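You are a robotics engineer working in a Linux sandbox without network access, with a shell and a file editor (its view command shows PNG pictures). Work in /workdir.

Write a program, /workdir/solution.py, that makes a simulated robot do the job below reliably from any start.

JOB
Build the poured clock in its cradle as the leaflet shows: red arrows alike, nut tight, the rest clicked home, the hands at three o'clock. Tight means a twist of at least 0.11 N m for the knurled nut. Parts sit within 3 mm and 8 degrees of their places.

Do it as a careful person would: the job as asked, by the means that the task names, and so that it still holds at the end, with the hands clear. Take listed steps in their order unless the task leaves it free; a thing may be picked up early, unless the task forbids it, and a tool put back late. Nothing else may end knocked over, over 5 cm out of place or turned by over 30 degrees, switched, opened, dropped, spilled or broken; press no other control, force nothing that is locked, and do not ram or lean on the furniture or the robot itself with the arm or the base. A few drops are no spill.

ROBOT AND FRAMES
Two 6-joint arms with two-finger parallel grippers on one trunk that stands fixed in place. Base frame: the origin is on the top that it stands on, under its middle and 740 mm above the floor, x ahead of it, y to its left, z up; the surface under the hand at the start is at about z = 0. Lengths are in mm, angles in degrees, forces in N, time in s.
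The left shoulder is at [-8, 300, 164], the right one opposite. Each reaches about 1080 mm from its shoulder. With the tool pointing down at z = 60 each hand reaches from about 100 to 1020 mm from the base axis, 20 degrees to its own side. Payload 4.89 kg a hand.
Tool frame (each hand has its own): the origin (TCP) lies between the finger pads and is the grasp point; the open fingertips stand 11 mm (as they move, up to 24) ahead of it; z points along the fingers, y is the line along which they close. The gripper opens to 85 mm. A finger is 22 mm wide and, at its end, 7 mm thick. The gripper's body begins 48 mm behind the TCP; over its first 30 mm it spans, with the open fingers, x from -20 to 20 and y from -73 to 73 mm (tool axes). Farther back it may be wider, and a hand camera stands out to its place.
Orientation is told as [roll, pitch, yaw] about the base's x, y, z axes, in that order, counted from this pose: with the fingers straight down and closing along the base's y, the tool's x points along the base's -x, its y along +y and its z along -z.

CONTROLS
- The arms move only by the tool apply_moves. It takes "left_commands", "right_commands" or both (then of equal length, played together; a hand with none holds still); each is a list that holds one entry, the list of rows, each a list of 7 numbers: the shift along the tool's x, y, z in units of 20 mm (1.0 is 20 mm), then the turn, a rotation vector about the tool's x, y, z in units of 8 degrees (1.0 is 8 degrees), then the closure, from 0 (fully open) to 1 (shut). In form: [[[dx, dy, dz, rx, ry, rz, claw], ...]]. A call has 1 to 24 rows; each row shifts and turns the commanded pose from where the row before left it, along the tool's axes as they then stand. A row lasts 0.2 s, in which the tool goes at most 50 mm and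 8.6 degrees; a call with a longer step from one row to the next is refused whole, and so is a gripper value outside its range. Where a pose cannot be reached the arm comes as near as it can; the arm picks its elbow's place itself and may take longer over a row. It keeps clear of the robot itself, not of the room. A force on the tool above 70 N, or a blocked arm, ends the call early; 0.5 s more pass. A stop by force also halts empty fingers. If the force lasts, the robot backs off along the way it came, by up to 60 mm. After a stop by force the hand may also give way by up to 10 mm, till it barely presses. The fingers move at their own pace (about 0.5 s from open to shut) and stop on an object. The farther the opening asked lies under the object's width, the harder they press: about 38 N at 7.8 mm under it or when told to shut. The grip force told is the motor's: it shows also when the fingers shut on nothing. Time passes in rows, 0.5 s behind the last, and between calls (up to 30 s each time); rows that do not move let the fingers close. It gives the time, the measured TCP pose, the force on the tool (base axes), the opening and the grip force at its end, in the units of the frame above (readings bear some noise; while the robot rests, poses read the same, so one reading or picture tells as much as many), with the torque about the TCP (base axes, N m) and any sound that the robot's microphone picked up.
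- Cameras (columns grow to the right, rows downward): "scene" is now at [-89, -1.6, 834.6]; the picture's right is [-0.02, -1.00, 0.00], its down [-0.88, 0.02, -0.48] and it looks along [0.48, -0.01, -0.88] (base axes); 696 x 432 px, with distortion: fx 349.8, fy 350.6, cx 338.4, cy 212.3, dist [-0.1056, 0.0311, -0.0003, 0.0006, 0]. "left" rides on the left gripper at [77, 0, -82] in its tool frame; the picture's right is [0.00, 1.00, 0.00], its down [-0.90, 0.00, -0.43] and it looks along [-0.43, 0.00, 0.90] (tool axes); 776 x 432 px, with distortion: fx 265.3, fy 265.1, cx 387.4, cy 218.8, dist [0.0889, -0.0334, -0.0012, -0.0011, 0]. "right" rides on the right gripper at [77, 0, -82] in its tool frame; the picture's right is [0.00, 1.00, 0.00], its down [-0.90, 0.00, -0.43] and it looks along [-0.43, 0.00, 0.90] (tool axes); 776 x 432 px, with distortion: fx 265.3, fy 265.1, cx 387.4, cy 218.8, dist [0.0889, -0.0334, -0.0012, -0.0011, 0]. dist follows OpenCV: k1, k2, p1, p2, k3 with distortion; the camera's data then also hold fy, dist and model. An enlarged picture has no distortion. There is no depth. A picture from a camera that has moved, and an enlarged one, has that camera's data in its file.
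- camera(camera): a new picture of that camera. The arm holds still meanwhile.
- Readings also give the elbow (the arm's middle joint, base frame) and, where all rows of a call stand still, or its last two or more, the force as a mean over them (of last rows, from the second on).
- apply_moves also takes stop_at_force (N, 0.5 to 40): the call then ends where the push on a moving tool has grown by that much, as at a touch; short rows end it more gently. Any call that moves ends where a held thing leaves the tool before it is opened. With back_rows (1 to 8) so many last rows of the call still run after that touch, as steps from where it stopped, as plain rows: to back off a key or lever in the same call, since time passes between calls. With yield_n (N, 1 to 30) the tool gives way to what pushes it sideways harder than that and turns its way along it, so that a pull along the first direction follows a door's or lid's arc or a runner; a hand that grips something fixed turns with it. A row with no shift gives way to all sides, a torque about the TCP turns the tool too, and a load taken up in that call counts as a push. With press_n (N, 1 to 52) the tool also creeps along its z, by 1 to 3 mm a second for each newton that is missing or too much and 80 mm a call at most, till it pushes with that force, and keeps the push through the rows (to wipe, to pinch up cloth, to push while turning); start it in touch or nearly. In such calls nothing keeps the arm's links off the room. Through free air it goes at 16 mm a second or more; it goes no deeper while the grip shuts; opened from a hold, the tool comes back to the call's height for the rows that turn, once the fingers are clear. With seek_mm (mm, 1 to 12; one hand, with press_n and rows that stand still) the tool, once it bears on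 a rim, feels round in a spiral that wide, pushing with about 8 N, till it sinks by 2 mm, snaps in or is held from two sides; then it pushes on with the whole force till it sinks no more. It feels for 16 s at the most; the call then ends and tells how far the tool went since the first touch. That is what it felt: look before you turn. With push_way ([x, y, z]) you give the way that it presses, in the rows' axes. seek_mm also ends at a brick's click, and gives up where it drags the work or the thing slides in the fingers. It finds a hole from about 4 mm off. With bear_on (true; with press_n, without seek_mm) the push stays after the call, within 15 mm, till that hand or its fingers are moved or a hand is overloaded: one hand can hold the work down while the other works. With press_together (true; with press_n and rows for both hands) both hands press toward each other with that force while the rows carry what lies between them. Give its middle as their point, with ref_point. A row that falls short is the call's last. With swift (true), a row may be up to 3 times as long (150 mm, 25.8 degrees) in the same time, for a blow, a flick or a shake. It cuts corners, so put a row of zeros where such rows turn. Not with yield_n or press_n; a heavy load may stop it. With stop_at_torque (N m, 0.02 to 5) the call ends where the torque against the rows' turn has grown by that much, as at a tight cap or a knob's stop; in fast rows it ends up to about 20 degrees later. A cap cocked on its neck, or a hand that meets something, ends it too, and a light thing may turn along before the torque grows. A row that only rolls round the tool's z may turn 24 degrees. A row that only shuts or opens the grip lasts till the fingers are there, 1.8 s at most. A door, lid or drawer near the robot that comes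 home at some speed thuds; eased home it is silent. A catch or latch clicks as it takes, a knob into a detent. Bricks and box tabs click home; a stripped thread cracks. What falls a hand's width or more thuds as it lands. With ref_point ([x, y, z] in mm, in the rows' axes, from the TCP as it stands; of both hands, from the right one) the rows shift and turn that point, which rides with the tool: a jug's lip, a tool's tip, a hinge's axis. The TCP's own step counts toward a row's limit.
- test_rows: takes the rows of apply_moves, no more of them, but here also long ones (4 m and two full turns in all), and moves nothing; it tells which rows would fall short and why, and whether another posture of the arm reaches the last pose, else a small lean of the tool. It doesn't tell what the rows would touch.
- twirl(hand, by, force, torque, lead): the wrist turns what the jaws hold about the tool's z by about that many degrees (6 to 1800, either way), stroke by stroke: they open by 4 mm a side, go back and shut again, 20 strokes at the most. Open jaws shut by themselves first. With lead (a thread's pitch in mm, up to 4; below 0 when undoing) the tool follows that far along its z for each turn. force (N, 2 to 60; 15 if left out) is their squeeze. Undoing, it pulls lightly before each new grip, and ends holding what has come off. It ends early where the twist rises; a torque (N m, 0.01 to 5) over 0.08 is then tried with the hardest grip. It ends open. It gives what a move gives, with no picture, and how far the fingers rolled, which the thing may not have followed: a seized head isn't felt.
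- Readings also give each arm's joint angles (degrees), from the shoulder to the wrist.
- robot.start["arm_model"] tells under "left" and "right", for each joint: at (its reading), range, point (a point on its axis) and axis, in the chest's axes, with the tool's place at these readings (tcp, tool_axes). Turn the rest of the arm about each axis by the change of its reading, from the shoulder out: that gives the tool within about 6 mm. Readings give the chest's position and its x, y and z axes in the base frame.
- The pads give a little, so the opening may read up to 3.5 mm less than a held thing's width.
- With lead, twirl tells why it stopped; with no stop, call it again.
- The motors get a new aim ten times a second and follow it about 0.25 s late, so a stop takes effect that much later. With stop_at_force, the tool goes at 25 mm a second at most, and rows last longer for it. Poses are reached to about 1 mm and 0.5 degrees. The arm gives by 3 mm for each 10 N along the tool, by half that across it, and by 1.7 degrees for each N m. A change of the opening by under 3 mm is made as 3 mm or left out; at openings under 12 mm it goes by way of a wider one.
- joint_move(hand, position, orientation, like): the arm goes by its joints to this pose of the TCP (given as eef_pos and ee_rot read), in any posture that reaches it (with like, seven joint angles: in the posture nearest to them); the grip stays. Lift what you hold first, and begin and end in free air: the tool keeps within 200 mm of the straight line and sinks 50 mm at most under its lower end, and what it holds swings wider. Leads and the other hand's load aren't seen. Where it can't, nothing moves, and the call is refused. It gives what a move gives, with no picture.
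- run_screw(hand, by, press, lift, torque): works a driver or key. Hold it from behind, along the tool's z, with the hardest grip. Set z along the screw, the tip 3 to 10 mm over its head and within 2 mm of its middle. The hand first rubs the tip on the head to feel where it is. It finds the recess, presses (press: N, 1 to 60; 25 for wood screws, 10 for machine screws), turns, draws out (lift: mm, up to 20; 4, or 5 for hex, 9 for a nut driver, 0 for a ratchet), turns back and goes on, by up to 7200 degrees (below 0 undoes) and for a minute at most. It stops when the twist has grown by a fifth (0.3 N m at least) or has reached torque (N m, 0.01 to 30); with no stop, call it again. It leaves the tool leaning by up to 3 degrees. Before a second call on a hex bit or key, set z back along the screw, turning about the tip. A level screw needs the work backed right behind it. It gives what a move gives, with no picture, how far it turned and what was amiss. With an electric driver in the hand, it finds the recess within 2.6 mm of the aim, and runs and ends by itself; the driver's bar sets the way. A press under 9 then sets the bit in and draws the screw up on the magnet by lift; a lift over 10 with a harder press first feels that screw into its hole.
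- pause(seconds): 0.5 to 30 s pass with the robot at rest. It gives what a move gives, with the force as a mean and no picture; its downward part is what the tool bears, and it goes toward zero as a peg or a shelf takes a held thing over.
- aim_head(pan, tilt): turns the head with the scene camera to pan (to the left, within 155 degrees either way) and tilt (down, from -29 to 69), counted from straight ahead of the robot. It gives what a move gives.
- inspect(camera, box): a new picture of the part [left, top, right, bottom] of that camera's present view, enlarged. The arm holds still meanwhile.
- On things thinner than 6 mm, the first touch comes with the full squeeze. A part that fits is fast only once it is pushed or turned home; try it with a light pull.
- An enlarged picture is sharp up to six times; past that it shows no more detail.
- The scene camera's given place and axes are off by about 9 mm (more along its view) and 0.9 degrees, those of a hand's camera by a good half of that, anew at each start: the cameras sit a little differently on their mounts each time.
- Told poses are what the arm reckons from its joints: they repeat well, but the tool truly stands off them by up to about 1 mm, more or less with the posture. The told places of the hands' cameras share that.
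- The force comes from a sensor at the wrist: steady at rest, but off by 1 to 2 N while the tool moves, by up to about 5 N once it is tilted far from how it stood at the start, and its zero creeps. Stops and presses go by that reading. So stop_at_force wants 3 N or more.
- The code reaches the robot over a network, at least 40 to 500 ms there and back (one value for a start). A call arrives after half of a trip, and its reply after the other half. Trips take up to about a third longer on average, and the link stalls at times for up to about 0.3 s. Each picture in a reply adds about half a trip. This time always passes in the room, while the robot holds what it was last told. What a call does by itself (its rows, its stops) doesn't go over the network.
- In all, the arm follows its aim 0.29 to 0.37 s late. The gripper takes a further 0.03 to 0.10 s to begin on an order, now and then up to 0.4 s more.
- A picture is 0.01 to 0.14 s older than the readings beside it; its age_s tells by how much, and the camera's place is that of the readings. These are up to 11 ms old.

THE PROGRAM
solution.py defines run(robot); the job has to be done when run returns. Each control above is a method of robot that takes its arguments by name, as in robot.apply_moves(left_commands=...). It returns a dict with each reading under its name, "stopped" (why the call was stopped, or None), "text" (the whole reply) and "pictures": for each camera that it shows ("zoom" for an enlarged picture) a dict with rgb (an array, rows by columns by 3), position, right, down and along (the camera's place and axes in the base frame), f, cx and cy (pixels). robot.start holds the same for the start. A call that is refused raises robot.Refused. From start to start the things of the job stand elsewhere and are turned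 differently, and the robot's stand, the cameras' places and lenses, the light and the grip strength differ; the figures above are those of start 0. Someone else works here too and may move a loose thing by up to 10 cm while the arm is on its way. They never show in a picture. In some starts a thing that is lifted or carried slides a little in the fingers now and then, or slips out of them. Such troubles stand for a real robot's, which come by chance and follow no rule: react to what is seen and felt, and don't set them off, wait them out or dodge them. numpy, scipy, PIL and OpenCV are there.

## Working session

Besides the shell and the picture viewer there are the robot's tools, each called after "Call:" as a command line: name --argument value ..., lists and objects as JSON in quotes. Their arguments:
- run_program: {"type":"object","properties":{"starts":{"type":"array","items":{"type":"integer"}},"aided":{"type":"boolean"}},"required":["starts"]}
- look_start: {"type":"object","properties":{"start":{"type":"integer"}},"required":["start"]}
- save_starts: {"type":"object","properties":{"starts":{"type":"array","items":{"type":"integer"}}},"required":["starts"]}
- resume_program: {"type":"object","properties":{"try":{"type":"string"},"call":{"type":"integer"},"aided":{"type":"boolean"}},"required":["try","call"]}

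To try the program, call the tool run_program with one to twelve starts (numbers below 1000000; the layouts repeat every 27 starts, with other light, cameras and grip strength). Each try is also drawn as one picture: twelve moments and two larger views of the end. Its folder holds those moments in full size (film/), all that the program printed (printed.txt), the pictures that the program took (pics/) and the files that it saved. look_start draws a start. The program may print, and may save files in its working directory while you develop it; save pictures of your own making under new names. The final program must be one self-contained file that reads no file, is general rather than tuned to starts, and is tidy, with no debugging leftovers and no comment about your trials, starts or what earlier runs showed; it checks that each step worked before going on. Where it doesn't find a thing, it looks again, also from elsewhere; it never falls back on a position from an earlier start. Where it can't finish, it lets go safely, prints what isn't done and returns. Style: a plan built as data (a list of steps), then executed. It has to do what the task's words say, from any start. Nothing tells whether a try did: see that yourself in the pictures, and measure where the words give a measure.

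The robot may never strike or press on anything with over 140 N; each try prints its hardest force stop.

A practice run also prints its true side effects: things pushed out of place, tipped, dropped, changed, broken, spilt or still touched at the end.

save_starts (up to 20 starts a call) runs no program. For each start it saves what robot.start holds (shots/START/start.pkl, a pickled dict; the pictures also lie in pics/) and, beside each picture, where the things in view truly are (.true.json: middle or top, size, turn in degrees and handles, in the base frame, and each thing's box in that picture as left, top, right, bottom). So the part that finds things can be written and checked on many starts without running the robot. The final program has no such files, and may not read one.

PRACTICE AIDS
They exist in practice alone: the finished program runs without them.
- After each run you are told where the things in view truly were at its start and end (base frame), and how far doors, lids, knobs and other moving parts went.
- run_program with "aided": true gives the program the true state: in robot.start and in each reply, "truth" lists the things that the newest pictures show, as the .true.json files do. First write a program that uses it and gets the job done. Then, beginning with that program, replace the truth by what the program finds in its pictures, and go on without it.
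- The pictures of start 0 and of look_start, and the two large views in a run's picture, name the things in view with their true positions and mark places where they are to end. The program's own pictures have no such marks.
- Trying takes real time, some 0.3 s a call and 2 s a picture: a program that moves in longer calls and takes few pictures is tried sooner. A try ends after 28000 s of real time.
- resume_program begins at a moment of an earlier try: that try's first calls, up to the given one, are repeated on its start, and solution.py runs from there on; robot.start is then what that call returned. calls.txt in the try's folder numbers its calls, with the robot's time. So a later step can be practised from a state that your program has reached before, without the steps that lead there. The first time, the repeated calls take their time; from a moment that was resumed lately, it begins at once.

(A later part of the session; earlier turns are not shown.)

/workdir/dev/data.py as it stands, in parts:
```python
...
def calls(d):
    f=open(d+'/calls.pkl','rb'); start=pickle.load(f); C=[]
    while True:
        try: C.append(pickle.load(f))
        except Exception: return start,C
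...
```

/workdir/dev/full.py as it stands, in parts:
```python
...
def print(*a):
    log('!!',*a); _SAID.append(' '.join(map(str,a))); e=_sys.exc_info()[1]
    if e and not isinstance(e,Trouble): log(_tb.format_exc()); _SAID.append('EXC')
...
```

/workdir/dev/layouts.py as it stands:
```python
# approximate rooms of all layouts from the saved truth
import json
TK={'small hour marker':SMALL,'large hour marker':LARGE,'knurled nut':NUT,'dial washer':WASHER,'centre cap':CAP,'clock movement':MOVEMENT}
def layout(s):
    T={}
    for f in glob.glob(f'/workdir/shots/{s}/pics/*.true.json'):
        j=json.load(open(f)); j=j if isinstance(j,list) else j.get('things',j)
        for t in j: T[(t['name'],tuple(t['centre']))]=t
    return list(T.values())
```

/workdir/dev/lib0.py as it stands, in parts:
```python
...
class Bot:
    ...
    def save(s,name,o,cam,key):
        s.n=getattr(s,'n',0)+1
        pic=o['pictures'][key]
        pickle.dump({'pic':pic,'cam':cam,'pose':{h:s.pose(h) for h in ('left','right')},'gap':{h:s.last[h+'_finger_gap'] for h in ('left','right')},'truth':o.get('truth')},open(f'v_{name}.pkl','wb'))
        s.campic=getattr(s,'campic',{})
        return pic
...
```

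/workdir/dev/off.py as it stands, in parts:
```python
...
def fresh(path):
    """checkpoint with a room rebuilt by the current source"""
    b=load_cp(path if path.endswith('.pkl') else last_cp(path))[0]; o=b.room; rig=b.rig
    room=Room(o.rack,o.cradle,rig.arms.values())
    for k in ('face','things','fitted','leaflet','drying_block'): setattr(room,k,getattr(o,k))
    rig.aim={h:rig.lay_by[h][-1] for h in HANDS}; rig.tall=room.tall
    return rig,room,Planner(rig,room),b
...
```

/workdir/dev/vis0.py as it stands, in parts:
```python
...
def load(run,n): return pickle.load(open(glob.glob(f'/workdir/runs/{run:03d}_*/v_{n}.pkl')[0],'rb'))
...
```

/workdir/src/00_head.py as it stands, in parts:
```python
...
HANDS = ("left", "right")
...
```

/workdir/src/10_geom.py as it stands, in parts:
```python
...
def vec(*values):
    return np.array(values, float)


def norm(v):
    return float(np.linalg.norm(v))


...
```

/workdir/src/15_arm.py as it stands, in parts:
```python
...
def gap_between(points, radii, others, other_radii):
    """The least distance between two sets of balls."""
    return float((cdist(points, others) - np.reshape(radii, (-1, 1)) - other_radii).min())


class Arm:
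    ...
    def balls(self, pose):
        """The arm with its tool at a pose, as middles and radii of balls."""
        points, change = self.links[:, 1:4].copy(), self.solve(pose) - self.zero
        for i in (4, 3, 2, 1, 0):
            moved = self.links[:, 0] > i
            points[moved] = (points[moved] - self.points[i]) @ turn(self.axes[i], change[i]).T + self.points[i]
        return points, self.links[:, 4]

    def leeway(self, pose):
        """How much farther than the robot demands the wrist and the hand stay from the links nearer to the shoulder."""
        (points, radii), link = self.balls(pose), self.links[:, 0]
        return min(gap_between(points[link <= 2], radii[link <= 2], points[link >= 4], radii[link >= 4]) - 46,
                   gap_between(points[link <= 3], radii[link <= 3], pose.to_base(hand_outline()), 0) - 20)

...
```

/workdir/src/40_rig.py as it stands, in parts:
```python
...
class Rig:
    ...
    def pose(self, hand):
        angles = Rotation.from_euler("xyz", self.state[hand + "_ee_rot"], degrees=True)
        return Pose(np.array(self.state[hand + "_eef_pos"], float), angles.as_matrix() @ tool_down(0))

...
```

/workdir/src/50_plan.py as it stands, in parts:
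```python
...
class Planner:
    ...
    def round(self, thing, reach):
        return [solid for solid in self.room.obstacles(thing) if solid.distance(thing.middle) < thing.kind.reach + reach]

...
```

```bash
cd /workdir && cat > tmp/x.py <<'E'
from data import *
for d,ns in (('045_start128',(1179,)),('045_start123',(293,294,295))):
    for c in calls('/workdir/runs/'+d)[1]:
        if c[0] in ns:
            r=c[3]; print(c[0],'stopped:',r.get('stopped'),'| heard:',r.get('heard'),'|',r['left_joint angles'],r['right_joint angles']); print('   ',[l for l in r['text'].split('\n') if not re.match(r'(time_s|left_|right_|chest|head)',l)])
E
dev/py ../tmp/x.py; grep -c leant runs/04[45]*/log.txt runs/035*/log.txt | grep -v ':0'; grep -h leant runs/04[45]*/log.txt runs/035*/log.txt | cut -c1-230 | head; cat src/15_arm.py
```

```text
1179 stopped: stopped in row 4 (right hand): it sank and bears again, or is held from two sides; the commanded pose is now the measured one | heard: None | [-133.0, -2.5, 0.0, 60.9, 58.6, 90.0, -132.8] [48.6, 4.4, 0.0, 120.9, 126.0, 90.2, -133.4]
    ["right joints allow a turn about the tool's z of: [300.0, -40.0]", 'the right tool went since the first touch: [0.5, -0.6, -2.9]', 'stopped in row 4 (right hand): it sank and bears again, or is held from two sides; the commanded pose is now the measured one']
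293 stopped: None | heard: None | [-38.6, -35.7, 0.0, 154.9, 119.8, 90.4, -127.1] [58.4, 34.3, 0.0, 84.9, 118.6, 90.4, -33.3]
    ["left joints allow a turn about the tool's z of: [40.0, -300.0]", "right joints allow a turn about the tool's z of: [100.0, -140.0]"]
294 stopped: None | heard: None | [-38.7, -41.3, 0.0, 148.5, 107.6, 90.2, -126.6] [58.5, 31.5, 0.0, 81.8, 112.8, 90.5, -31.9]
    ["left joints allow a turn about the tool's z of: [40.0, -300.0]", "right joints allow a turn about the tool's z of: [200.0, -140.0]", 'the left upper arm leant on something, up to 11 N']
295 stopped: None | heard: None | [22.7, -8.2, 0.0, 131.7, 123.6, 90.0, -88.1] [43.2, -0.7, 0.0, 124.3, 123.6, 89.9, -25.8]
    ["left joints allow a turn about the tool's z of: [80.0, -260.0]", "right joints allow a turn about the tool's z of: [200.0, -150.0]"]
runs/044_start110/log.txt:2
runs/045_start123/log.txt:1
runs/035_start106/log.txt:2
runs/035_start83/log.txt:2
311 apply t=576.1  L9 p[311.6 464.2 127.5] r[0.3 1.0 -86.8] F[3.8 21.6 -1.8] g59.9/1 R9 p[322.5 254.1 120.3] r[0.0 0.9 93.1] F[-1.3 -18.7 -2.2] g60.7/1 the left upper arm leant on something, up to 5 N
312 apply t=581.5  L24 p[400.6 156.7 126.1] r[-0.1 0.8 -112.5] F[8.0 17.4 -0.7] g59.9/2 R24 p[318.8 -37.5 122.0] r[0.0 0.9 67.5] F[-7.9 -17.4 -1.0] g60.7/1 the left upper arm leant on something, up to 4 N
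294 apply t=597.0  L9 p[295.8 438.3 125.9] r[0.2 0.3 -87.8] F[-1.0 14.1 -2.3] g60.1/0 R9 p[303.4 228.8 128.8] r[-0.2 0.6 90.4] F[0.7 -14.0 -1.6] g60.1/0 the left upper arm leant on something, up to 11 N
285 apply t=451.5  L9 p[293.7 438.8 125.3] r[0.5 0.6 -77.9] F[1.1 15.3 -2.6] g60.5/1 R9 p[337.8 233.1 128.8] r[-0.2 0.7 102.0] F[2.6 -11.9 -2.4] g60.5/1 the left upper arm leant on something, up to 5 N
286 apply t=456.6  L22 p[392.0 125.5 125.4] r[-0.1 0.4 -141.9] F[9.9 8.3 -0.8] g60.5/1 R22 p[226.3 -3.9 128.7] r[-0.2 0.5 37.9] F[-9.7 -8.3 -1.1] g60.5/1 the left upper arm leant on something, up to 5 N
308 apply t=495.6  L9 p[310.8 463.5 126.0] r[0.5 0.7 -86.6] F[3.4 17.5 -2.9] g60.3/1 R9 p[321.7 253.0 121.3] r[-0.2 0.6 92.9] F[-0.2 -15.6 -2.8] g60.9/2 the left upper arm leant on something, up to 6 N
309 apply t=501.2  L24 p[399.9 156.4 125.5] r[0.0 0.8 -112.1] F[7.2 14.6 -1.3] g60.3/1 R24 p[318.8 -37.9 122.0] r[0.2 0.6 67.4] F[-7.1 -15.5 -1.0] g60.9/1 the left upper arm leant on something, up to 6 N
# ---------------------------------------------------------------- arms

def gap_between(points, radii, others, other_radii):
    """The least distance between two sets of balls."""
    return float((cdist(points, others) - np.reshape(radii, (-1, 1)) - other_radii).min())


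class Arm:
    """Kinematics of one arm, in the posture family that it starts in."""

    JOINTS = [0, 1, 3, 4, 5, 6]

    def __init__(self, model, chest):
        self.zero = np.array(model["at"])[self.JOINTS]
        self.range = np.array(model["range"])[self.JOINTS]
        self.points = chest.to_base(np.array(model["point"])[self.JOINTS])
        self.axes = np.array([unit(a) for a in np.array(model["axis"])[self.JOINTS] @ chest.R.T])
        self.tool = Pose(chest.to_base(model["tcp"]), chest.R @ np.array(model["tool_axes"]).T)
        self.base = self.points[0]
        a6, a7 = self.axes[4], self.axes[5]
        along = np.linalg.lstsq(np.stack([a6, -a7], 1), self.points[5] - self.points[4], rcond=None)[0][0]
        self.wrist = self.points[4] + along * a6
        self.wrist_in_tool = self.tool.to_local(self.wrist)
        self.wrist_offset = along
        self.flip = np.sign(np.cross(self.axes[3], a7) @ a6)
        self.links = self.model_links()

    def solve(self, pose):
        """Joint angles for a tool pose, or None where it is out of reach."""
        a1, a2, a4, a5, a6, a7 = self.axes
        wrist = pose.to_base(self.wrist_in_tool)
        reach, offset = apart(wrist, self.base), (self.wrist - self.base) @ a2
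        if reach < abs(offset) + 5:
            return None
        ahead = np.cross(a2, UP)
        now = np.arcsin(offset / reach) - np.arcsin(offset / apart(self.wrist, self.base))
        swing = bearing(wrist - self.base) - bearing(self.wrist - self.base) - np.degrees(now) * np.cross(ahead, a2)[2]
        undo = turn(UP, -swing)
        wrist = self.base + undo @ (wrist - self.base)
        spin = undo @ pose.R @ self.tool.R.T
        cross = np.cross(a5, spin @ a7)
        if norm(cross) < 0.15:
            return None
        new6 = self.flip * unit(cross)
        flat = lambda v: v - a2 * (v @ a2)
        upper, fore = flat(self.points[2] - self.points[1]), flat(self.points[4] - self.points[2])
        goal = flat(wrist - self.wrist_offset * new6 - self.points[1])
        cosine = (goal @ goal - upper @ upper - fore @ fore) / (2 * norm(upper) * norm(fore))
        if abs(cosine) > 0.995:
            return None
        bend = np.degrees(np.arccos(cosine)) - angle_about(a4, upper, fore)
        lift = angle_about(a2, upper + turn(a4, bend) @ fore, goal)
        pitch = angle_about(a2, a6, new6)
        tip = angle_about(new6, turn(a2, pitch) @ a7, spin @ a7)
        roll = angle_about(spin @ a7, new6, spin @ a6)
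        change = vec(swing * a1[2], lift, bend, (pitch - lift - bend) * (a5 @ a2), tip, roll)
        middle = self.range.mean(1)
        return middle + wrap(self.zero + change - middle)

    def room(self, pose):
        """Degrees left to the nearest joint limit; negative where the pose cannot be taken."""
        q = self.solve(pose)
        return -1.0 if q is None else float(np.minimum(q - self.range[:, 0], self.range[:, 1] - q).min())

    def model_links(self):
        """Balls that fill the links, as rows of the link's number, the middle and the radius."""
        base, shoulder, elbow, forearm_end, wrist, flange = self.points
        out, on, down = unit(shoulder - base), unit(self.wrist - wrist), unit(flange - self.wrist)
        rods = [(1, base - 100 * UP, base + 20 * UP, 60), (2, shoulder - 100 * out, shoulder + 20 * out, 60),
                (2, shoulder, elbow + 131 * out, 50), (3, elbow + 20 * out, elbow + 140 * out, 55), (3, elbow, forearm_end, 38),
                (4, forearm_end - 20 * out, forearm_end + 120 * out, 40), (5, wrist - 10 * on, self.wrist, 40),
                (5, self.wrist - 20 * down, flange, 40)]
        return np.array([(link, *point, radius) for link, a, b, radius in rods
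                         for point in np.linspace(a, b, int(norm(b - a) / 20) + 2)])

    def balls(self, pose):
        """The arm with its tool at a pose, as middles and radii of balls."""
        points, change = self.links[:, 1:4].copy(), self.solve(pose) - self.zero
        for i in (4, 3, 2, 1, 0):
            moved = self.links[:, 0] > i
            points[moved] = (points[moved] - self.points[i]) @ turn(self.axes[i], change[i]).T + self.points[i]
        return points, self.links[:, 4]

    def leeway(self, pose):
        """How much farther than the robot demands the wrist and the hand stay from the links nearer to the shoulder."""
        (points, radii), link = self.balls(pose), self.links[:, 0]
        return min(gap_between(points[link <= 2], radii[link <= 2], points[link >= 4], radii[link >= 4]) - 46,
                   gap_between(points[link <= 3], radii[link <= 3], pose.to_base(hand_outline()), 0) - 20)

    def can_take(self, pose):
        """Whether a pose is in reach, with the arm not folded so far that it meets itself."""
        return self.room(pose) > 3 and self.leeway(pose) > 0
```

View /workdir/runs/045_start123/film.png

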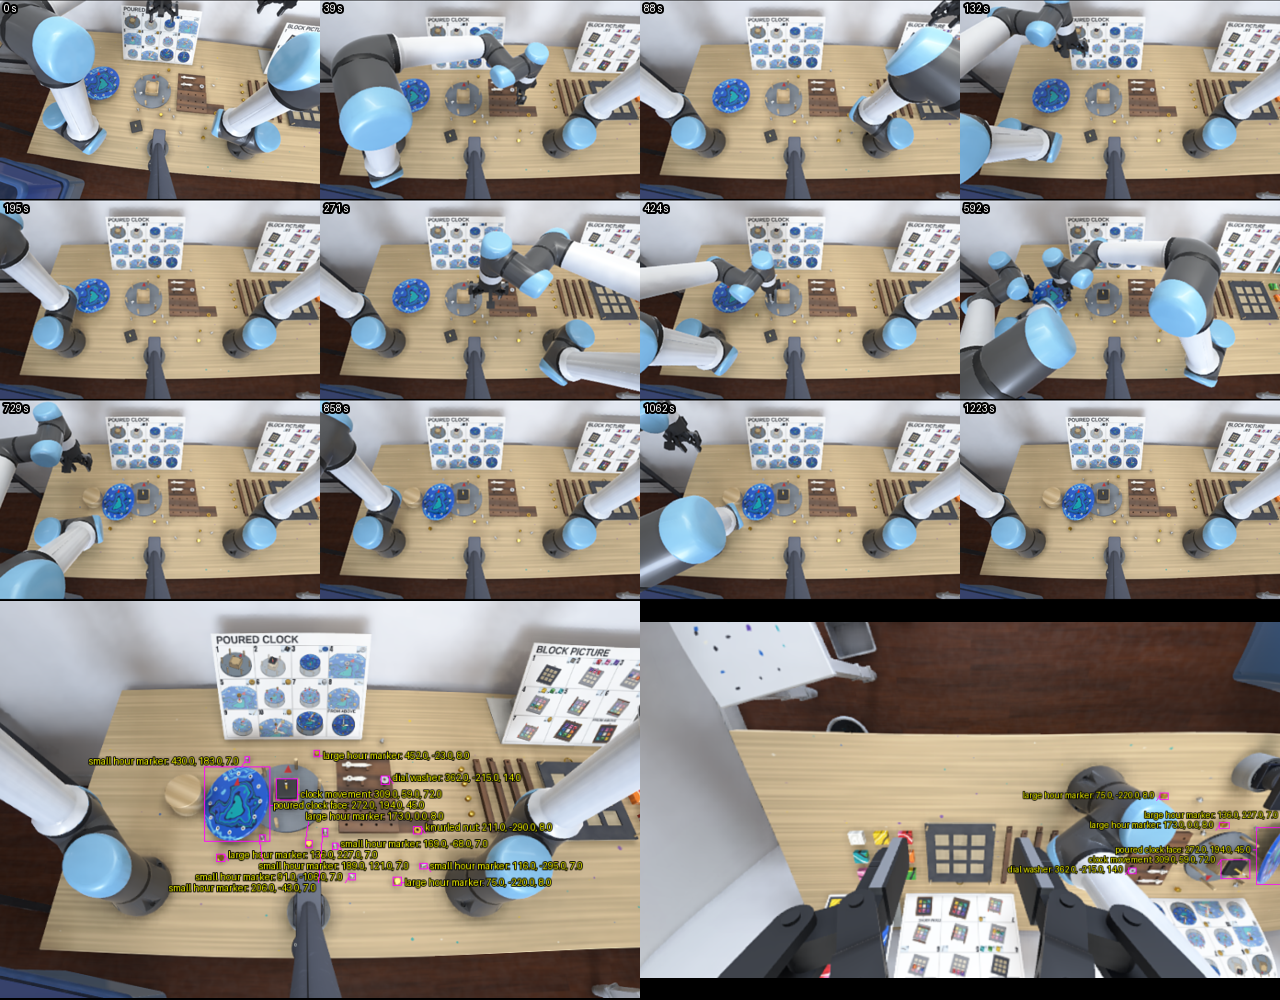

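```bash
cd /workdir && cat > tmp/x.py <<'E'
from data import *
rows=[]
for d in sorted(glob.glob('/workdir/runs/04[45]_*')+glob.glob('/workdir/runs/03[235]_*')):
    if not os.path.exists(d+'/calls.pkl'): continue
    prev=None
    for c in calls(d)[1]:
        r=c[3]
        if isinstance(r,dict) and 'left_joint angles' in r and c[1]=='apply_moves':
            if 'leant' in r['text']: print(d[-12:],c[0],[l for l in r['text'].split('\n') if 'leant' in l],r['left_joint angles'][:4],r['left_elbow'],'from',prev['left_elbow'])
            else:
                for h in HANDS: rows.append((h=='left',*r[h+'_elbow'],r[h+'_joint angles'][1]))
            prev=r
    calls.cache_clear()
R=np.array(rows); np.save('/workdir/tmp/elbows.npy',R)
for side in (1,0):
    A=R[R[:,0]==side]; A=A[np.argsort(A[:,1])]
    print(side,len(A)); seen=[]
    for a in A:
        if all(norm(a[1:4]-s)>25 for s in seen): seen.append(a[1:4]); print('  ',a[1:].round())
        if len(seen)>11: break
E
dev/py ../tmp/x.py
```

```text
/032_start69 287 ['the left upper arm leant on something, up to 14 N'] [-38.0, -40.9, 0.0, 148.5] [-155.0, 243.2, 485.0] from [-128.1, 264.1, 511.9]
/033_start74 225 ['the left wrist leant on something, up to 54 N'] [-12.5, 31.8, 0.0, 103.2] [280.1, 462.0, 525.1] from [279.8, 463.8, 525.0]
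044_start110 311 ['the left upper arm leant on something, up to 5 N'] [-40.9, -36.2, 0.0, 146.9] [-124.9, 250.1, 506.9] from [-96.1, 276.2, 533.1]
044_start110 312 ['the left upper arm leant on something, up to 4 N'] [20.1, -1.8, 0.0, 126.1] [45.1, 418.1, 588.8] from [-124.9, 250.1, 506.9]
045_start123 294 ['the left upper arm leant on something, up to 11 N'] [-38.7, -41.3, 0.0, 148.5] [-154.0, 239.0, 484.0] from [-129.0, 260.1, 509.1]
1 28782
   [-324.  440.  346.  -65.]
   [-315.  499.  347.  -64.]
   [-303.  546.  345.  -65.]
   [-301.  494.  377.  -60.]
   [-296.  432.  397.  -57.]
   [-296.  382.  392.  -58.]
   [-281.  591.  352.  -64.]
   [-281.  449.  416.  -54.]
   [-275.  421.  426.  -52.]
   [-273.  346.  418.  -53.]
   [-270.  248.  370.  -61.]
   [-261.  466.  439.  -50.]
0 28782
   [-300. -292.  351.  -64.]
   [-296. -423.  396.  -57.]
   [-293. -319.  378.  -60.]
   [-287. -268.  357.  -63.]
   [-271. -449.  429.  -52.]
   [-265. -491.  428.  -52.]
   [-255. -352.  441.  -49.]
   [-248. -535.  434.  -51.]
   [-248. -427.  457.  -46.]
   [-246. -471.  454.  -47.]
   [-239. -256.  418.  -53.]
   [-235. -576.  427.  -52.]
```

```bash
cd /workdir && cat src/40_rig.py
```

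```text
# ---------------------------------------------------------------- moving and looking

class Rig:
    """The robot's controls in terms of base-frame poses."""

    def __init__(self, robot):
        self.robot = robot
        self.state = dict(robot.start)
        chest = Pose(np.array(self.state["chest position"]), np.array(self.state["chest axes"]).T)
        self.arms = {h: Arm(self.state["arm_model"][h], chest) for h in HANDS}
        self.aim = {h: self.pose(h) for h in HANDS}
        self.claw = {h: 1 - min(self.gap(h), FULL_GAP) / FULL_GAP for h in HANDS}
        self.lens = {name: View.of(picture) for name, picture in self.state["pictures"].items()}
        self.mount = {h: Pose(self.pose(h).to_local(self.lens[h].camera.p), self.pose(h).R.T @ self.lens[h].camera.R)
                      for h in HANDS}
        self.lay_by = {h: [Pose(at_height(arm.base + 440 * heading(SIDE[h] * angle), min(330 + 3 * angle, 550)), tool_down(0))
                           for angle in range(25, 116, 5)] for h, arm in self.arms.items()}
        self.tall = []
        self.clicked = False
        self.correction = {name: Pose(np.zeros(3), np.eye(3)) for name in self.lens}

    def parked(self, hand):
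        """Whether an arm is at the end of its lay-by: swung outwards, where it leaves the table to the other."""
        return norm(self.aim[hand].p - self.lay_by[hand][-1].p) < 20

    def pose(self, hand):
        angles = Rotation.from_euler("xyz", self.state[hand + "_ee_rot"], degrees=True)
        return Pose(np.array(self.state[hand + "_eef_pos"], float), angles.as_matrix() @ tool_down(0))

    def gap(self, hand):
        return self.state[hand + "_finger_gap"]

    def force(self, hand):
        return np.array(self.state.get(hand + "_mean force", self.state[hand + "_force"]), float)

    def call(self, control, **arguments):
        reply = getattr(self.robot, control)(**arguments)
        if "time_s" in reply:
            self.state = reply
        self.clicked |= bool(re.search("snap|click", str(reply.get("heard"))))
        return reply

    def row(self, hand, start, end):
        shift, spin = start.to_local(end.p) / 20, turn_between(start.R, end.R) / 8
        return [float(x) for x in (*shift, *spin, self.claw[hand])]

    def play(self, paths, rest=0, **options):
        """Runs one row to each pose of the paths; tells why it ended early, or None."""
        count = max(len(path) for path in paths.values()) + rest
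        paths = {h: [self.aim[h]] + path + [(path or [self.aim[h]])[-1]] * (count - len(path)) for h, path in paths.items()}
        for first in range(0, count, 24):
            last = min(first + 24, count)
            rows = {h + "_commands": [[self.row(h, *path[i:i + 2]) for i in range(first, last)]]
                    for h, path in paths.items()}
            stopped = self.call("apply_moves", **rows, **options)["stopped"]
            row = re.search(r"row (\d+).*on the row's line", stopped or "")
            for hand, path in paths.items():
                now, self.aim[hand] = self.pose(hand), path[last]
                if row:
                    self.aim[hand] = nearest_on(path[first:first + int(row[1]) + 1], now)
                elif stopped or "press_n" in options:
                    self.aim[hand] = now
                elif norm(now.p - path[last].p) > 16 or norm(turn_between(now.R, path[last].R)) > 5:
                    self.aim[hand], stopped = now, "fell short"
            if "left the tool" in (stopped or ""):
                raise Lost("a part slipped out of the fingers")
            if stopped:
                return stopped
        return None

    @staticmethod
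    def line(start, end, step=45.0, spin=8.0):
        change = turn_between(start.R, end.R)
        count = int(max(1, np.ceil(norm(end.p - start.p) / step), np.ceil(norm(change) / spin)))
        return [between(start, end, t) for t in np.arange(1, count + 1) / count]

    def move(self, hand, pose, step=45.0, rest=0, **options):
        return self.play({hand: self.line(self.aim[hand], pose, step)}, rest, **options)

    def move_both(self, goals, step, rest=0, **options):
        """Takes both hands in step along straight lines."""
        shares = np.linspace(0, 1, max(len(self.line(self.aim[h], goals[h], step)) for h in HANDS) + 1)[1:]
        return self.play({h: [between(self.aim[h], goals[h], share) for share in shares] for h in HANDS}, rest, **options)

    def settle(self, hand, pose):
        """Brings a hand in free air to a pose, making up for any drift of the commanded pose."""
        for _ in range(2):
            now = self.pose(hand)
            if norm(now.p - pose.p) < 0.8 and norm(turn_between(now.R, pose.R)) < 0.45:
                return
            if norm(self.aim[hand].p - pose.p) < 0.01 and norm(turn_between(self.aim[hand].R, pose.R)) < 0.01:
                self.aim[hand] = between(self.aim[hand], now, 0.75)
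            self.move(hand, pose, rest=2)

    def touch(self, hand, pose, force=4.0, step=3.0):
        """Goes gently to a pose or until something is in the way; tells how far short of it the hand is."""
        self.move(hand, pose, step, stop_at_force=force)
        if norm(self.pose(hand).p - self.aim[hand].p) > 2:
            self.aim[hand] = self.pose(hand)
        return norm(self.aim[hand].p - pose.p)

    def press(self, hand, force, rows=8, **options):
        """Pushes straight down with a force."""
        down = [float(x) for x in -self.aim[hand].R[2]]
        return self.play({hand: [self.aim[hand]] * rows}, press_n=force, push_way=down, **options)

    def withdraw(self, hand, shift):
        """Moves off whatever the hand bears on, and learns where the commanded pose has got to."""
        self.move(hand, self.aim[hand].shifted(shift), step=20, rest=2)
        self.aim[hand] = self.pose(hand)

    def reaches(self, hand, pose, solids):
        """Whether an arm can take a pose with its links clear of the other, parked arm and of some solids."""
        arm, other = self.arms[hand], OTHER[hand]
        if not arm.can_take(pose):
            return False
        points, radii = arm.balls(pose)
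        outer = arm.links[:, 0] > 2
        whole = np.r_[points, pose.to_base(hand_outline())], np.r_[radii, np.zeros(len(hand_outline()))]
        return ((clearance(solids, points[outer]) - radii[outer]).min() > 12
                and gap_between(*whole, *self.arms[other].balls(self.lay_by[other][-1])) > 58)

    @staticmethod
    def keeps_off(path, solids, margin):
        """Whether a hand stays so far from some solids along a path, or about as far as it is at the path's ends."""
        points = [pose.to_base(hand_skin(40, 12)) for pose in path]
        gaps = [solid.distance(points).min(1) for solid in solids]
        return all(gap.min() > min(margin, gap[0] - 1, gap[-1] - 1) for gap in gaps)

    def can_follow(self, paths):
        """Whether the joints allow the paths, and the robot stays clear of itself."""
        rows = {}
        for hand, path in paths.items():
            arm, path = self.arms[hand], [self.aim[hand]] + path
            angles = [arm.solve(pose) for pose in path]
            if any(q is None for q in angles) or np.abs(np.diff(angles, axis=0)).max() > 45:
                return False
            if min(arm.room(pose) for pose in path[1:]) < min(1.5, arm.room(path[0])):
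                return False
            path = [path[i] for i in np.unique(np.linspace(0, len(path) - 1, 25).round().astype(int))]
            rows[hand + "_commands"] = [[self.row(hand, a, b) for a, b in zip(path, path[1:])]]
        try:
            return "short" not in self.call("test_rows", **rows)["text"]
        except self.robot.Refused:
            return False

    def route(self, hand, goal, then=(), height=TRAVEL_HEIGHT, solids=()):
        """A path to a pose from which those in then can follow; over everything on the table, or lower and clear of solids."""
        way_out = self.lay_by[hand][::-1] if self.parked(hand) else []
        start = [self.aim[hand], *way_out][-1]
        (lean0, yaw0), (lean1, yaw1) = lean_and_yaw(start.R), lean_and_yaw(goal.R)
        if apart(start.p, goal.p) < 12 and norm(turn_between(start.R, goal.R)) < 12:
            height = 0.0
        height += 2.5 * max(norm(lean0) - 45, norm(lean1) - 45, 0)
        first, last = (at_height(p, max(p[2], height)) for p in (start.p, goal.p))
        onward = [p for a, b in zip([goal, *then], then) for p in self.line(a, b)]
        middle = (first + last) / 2
        detours = [middle, vec(330, middle[1], middle[2]), vec(280, SIDE[hand] * 130, middle[2] + 40),
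                   vec(380, middle[1] * 0.6, middle[2] + 90)]
        for via, swing in product(detours, sorted(wrap(yaw1 - yaw0) + vec(-360, 0, 360), key=abs)[:2]):
            length = norm(via - first) + norm(last - via)
            count = int(np.ceil(max(length / 42, (abs(swing) + norm(lean1 - lean0)) / 8, 1)))
            knot = norm(via - first) / max(length, 1e-6)
            path = way_out + (self.line(start, Pose(first, start.R)) if norm(first - start.p) > 1 else [])
            for t in np.arange(1, count + 1) / count:
                p = [np.interp(t, [0, knot, 1], column) for column in np.array([first, via, last]).T]
                lean = Rotation.from_rotvec(lean0 + (lean1 - lean0) * t, degrees=True).as_matrix()
                path.append(Pose(np.array(p), lean @ tool_down(yaw0 + swing * t)))
            path += self.line(path[-1], goal) if norm(last - goal.p) > 1 else []
            whole = [self.aim[hand], *path]
            if self.keeps_off(whole, self.tall, 4) and self.keeps_off(whole, solids, 12) and self.can_follow({hand: path + onward}):
                return path
        return None

    def travel(self, hand, goal, rest=0):
        path = self.route(hand, goal)
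        if path is None:
            raise Trouble(f"the {hand} hand has no way to {goal.p.round()}")
        self.follow(hand, path, rest)

    def follow(self, hand, path, rest=0):
        stopped = self.play({hand: path}, rest)
        if stopped:
            raise Trouble(f"the {hand} hand was held up: {stopped}")

    def park(self, hand):
        if self.parked(hand):
            return
        gate, *onward = self.lay_by[hand]
        if not (path := self.route(hand, gate, onward)):
            self.move(hand, Pose(at_height(self.aim[hand].p, gate.p[2]), self.aim[hand].R))
            self.call("joint_move", hand=hand, position=list(map(float, gate.p)), orientation=[0, 0, 0],
                      like=list(map(float, np.insert(self.arms[hand].solve(gate), 2, 0))))
            self.aim[hand], path = self.pose(hand), [gate]
        self.follow(hand, path + onward)

    def by_nearness(self, point):
        """The hands, the one that suits a point best first."""
        return sorted(HANDS, key=lambda hand: apart(point, self.arms[hand].base) + 70 * self.parked(hand))

    def twirl(self, hand, angle, torque, lead):
        """Turns what is between the jaws stroke by stroke; tells whether it got as tight as asked."""
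        reply = self.call("twirl", hand=hand, by=angle, force=15, torque=torque, lead=lead)
        self.aim[hand] = self.pose(hand)
        self.set_gap(hand, self.gap(hand))
        return "rose to the torque" in (reply["stopped"] or "")

    def set_gap(self, hand, gap):
        self.claw[hand] = float(np.clip(1 - gap / FULL_GAP, 0, 1))

    def grip(self, hand, gap):
        self.set_gap(hand, gap)
        self.play({hand: [self.aim[hand]]})
        return self.gap(hand)

    def camera_at(self, hand, pose):
        mount = self.mount[hand]
        return replace(self.lens[hand], camera=Pose(pose.to_base(mount.p), pose.R @ mount.R))

    def look(self, camera, point=None, zoom=1.0):
        """A picture of that camera, enlarged round a point."""
        lens = self.lens[camera]
        if camera in HANDS:
            lens = self.camera_at(camera, self.pose(camera)).mounted(self.correction[camera])
        size = vec(*lens.rgb.shape[1::-1])
        half = size / zoom / 2
        middle = size / 2 if point is None else np.clip(lens.project(point), half, size - half)
        reply = self.call("inspect", camera=camera, box=[float(x) for x in (*(middle - half), *(middle + half))])
        return View.of(reply["pictures"]["zoom"]).mounted(self.correction[camera])
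```

```bash
cd /workdir && cat > tmp/x.py <<'E'
from off import *
R=np.load('/workdir/tmp/elbows.npy')
for side in (1,0):
    A=R[R[:,0]==side].copy(); A[:,2]=np.abs(A[:,2]); A=A[(A[:,2]<300)&(A[:,1]<0)]; A=A[np.argsort(np.linalg.norm(A[:,1:4]-vec(-140,245,495),axis=1))]; seen=[]
    for a in A:
        if all(norm(a[1:4]-s)>12 for s in seen): seen.append(a[1:4])
    print(side,[tuple(s.round().astype(int).tolist()) for s in seen[:14]])
rig,room,pl,b=fresh('/workdir/runs/045_start123')
r=[c for c in calls('/workdir/runs/045_start123')[1] if c[0]==294][0][3]; rig.state=r
P={h:rig.arms[h].balls(rig.pose(h)) for h in HANDS}; L=rig.arms['left'].links[:,0]
print(P['left'][0][L==2][[0,6,7,-1]].round(), P['left'][0][L==3][[0,6,7,-1]].round())
print('to right arm',gap_between(P['left'][0][L==2],P['left'][1][L==2],*P['right']),'leeway',rig.arms['left'].leeway(rig.pose('left')))
E
dev/py ../tmp/x.py; ls runs/045_start123/film | tr '\n' ' '; grep -B3 -A1 leant runs/033_start74/log.txt | cut -c1-200
```

```text
1 [(-141, 245, 495), (-129, 246, 502), (-141, 258, 502), (-146, 232, 485), (-157, 240, 482), (-122, 233, 500), (-129, 259, 509), (-128, 226, 492), (-164, 254, 485), (-136, 269, 509), (-150, 224, 477), (-116, 254, 514), (-124, 270, 517), (-142, 212, 475)]
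0 [(-125, 256, 510), (-160, 264, 492), (-143, 277, 509), (-124, 269, 516), (-132, 282, 517), (-179, 260, 477), (-115, 275, 523), (-139, 292, 517), (-120, 286, 525), (-153, 296, 510), (-176, 288, 492), (-185, 281, 483), (-127, 296, 525), (-110, 291, 532)]
[[ 84. 390. 164.]
 [148. 310. 164.]
 [159. 297. 164.]
 [-72. 136. 483.]] [[-142.  223.  483.]
 [ -67.  129.  483.]
 [-154.  239.  483.]
 [ 138.  473.  367.]]
to right arm 91.09907945594819 leeway 37.05940991256679
00_0s.png 01_39s.png 02_88s.png 03_132s.png 04_195s.png 05_271s.png 06_424s.png 07_592s.png 08_729s.png 09_858s.png 10_1062s.png 11_1223s.png 222 apply t=402.2 {'stop_at_force': 4.0} L6 p[398.8 409.9 21.2] r[0.2 60.0 0.0] F[1.0 -1.1 1.7] g12.8/36 stopped in row 6 (left hand): the force on the tool changed by as much as was asked; the comman
223 apply t=403.4  L1 p[398.9 409.9 21.2] r[0.2 60.0 0.0] F[1.2 -1.1 0.3] g12.8/36 
224 apply t=404.6  L1 p[398.8 410.0 21.2] r[0.2 60.0 0.0] F[1.1 -1.1 0.4] g21.5/0 
225 apply t=407.1  L5 p[417.0 408.6 42.1] r[-0.1 60.4 -0.2] F[0.6 -1.8 1.8] g21.5/0 the left wrist leant on something, up to 54 N|hardest press of base, trunk or arm so far: 53 N|stops so far: 1|stopp
<< set_aside True 42s
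```

```bash
cd /workdir && grep -h '^!!' runs/04[45]*/log.txt | sed -E 's/marker [0-9] of [0-9]/marker/' | sort | uniq -c | sort -rn | cut -c1-170; cat dev/feas.py | cut -c1-220 | head -30
```

```text
     29 !! click small marker home: a part slipped out of the fingers
      7 !! lay the face on it, red arrows alike: the face is nowhere to be seen
      4 !! click the hour hand on, pointing at three: found no hour hand that can be picked up
      3 !! click the hour hand on, pointing at three: the fingers did not get hold of the hour hand
      3 !! click large marker home: the large marker is no longer where it was
      3 !! click large marker home: a part slipped out of the fingers
      2 !! click small marker home: the fingers did not get hold of the small marker
      1 !! screw the nut tight: the fingers did not get hold of the nut
      1 !! screw the nut tight: a part slipped out of the fingers
      1 !! move aside what the face would cover: the fingers did not get hold of the large marker
      1 !! lay the movement in the nest: a part slipped out of the fingers
      1 !! lay the face on it, red arrows alike: the face did not arrive over the shaft
      1 !! click the minute hand on, pointing at twelve: the minute hand is no longer in the fingers
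      1 !! click the minute hand on, pointing at twelve: a part slipped out of the fingers
      1 !! click the hour hand on, pointing at three: a part slipped out of the fingers
      1 !! click small marker home: the small marker is no longer where it was
      1 !! click large marker home: the left hand has no way to the large marker's seat
      1 !! check that the red arrows are still alike: the large markers do not all show in their places
# offline feasibility of every layout from saved truth
from off import *
exec(open('/workdir/dev/layouts.py').read())
def build(s):
    class R: start=pickle.load(open(f'/workdir/shots/{s}/start.pkl','rb'))
    rig=Rig(R); T=layout(s); g=lambda n:[t for t in T if t['name']==n]
    hh=g('short hour hand') ; mh=g('long minute hand')
    p=vec(*hh[0]['centre'])+vec(-50,190,0) if hh else vec(*mh[0]['centre'])+vec(-100,200,0) if mh else vec(*g('dial washer')[0]['centre'])+vec(-55,275,0)
    c=vec(round((p[0]-10)/50)*50+10,round((p[1]-10)/50)*50+10,0)
    room=Room(flat_pose(c-vec(45,220,0),0),flat_pose(c,0),rig.arms.values())
    room.leaflet=leaflet_at(flat_pose(c+vec(180,-25,0),0),240); rig.tall=room.tall
    f=g('poured clock face')
    if f: room.face=flat_pose(at_height(f[0]['centre'],69),f[0]['yaw']+90); room.drying_block=[Solid.rod(room.face,0,0,52,-69,-9)]
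    for t in T:
        k=TK.get(t['name'])
        if not k: continue
        c3=vec(*t['centre']); yaw=t['yaw']; fl=room.level(c3-UP*14)
        R3=turn(UP,yaw)
        if k in MARKERS: R3=turn(UP,yaw+180)@turn(heading(90),t['tilt'])
        pose=Pose(c3-R3@k.middle,R3); th=Thing(k,pose); 
        if k is not WASHER: th.pose=pose.shifted((fl-th.foot)*UP)
        room.things.append(th)
    rig.aim={h:rig.lay_by[h][-1] for h in HANDS}
    return rig,room,Planner(rig,room)
if __name__=='__main__':
  for s in map(int,sys.argv[1:]):
    try: rig,room,pl=build(s)
    except Exception as e: print(s,'ERR',repr(e)); continue
    out=[]
    def free(t):
```

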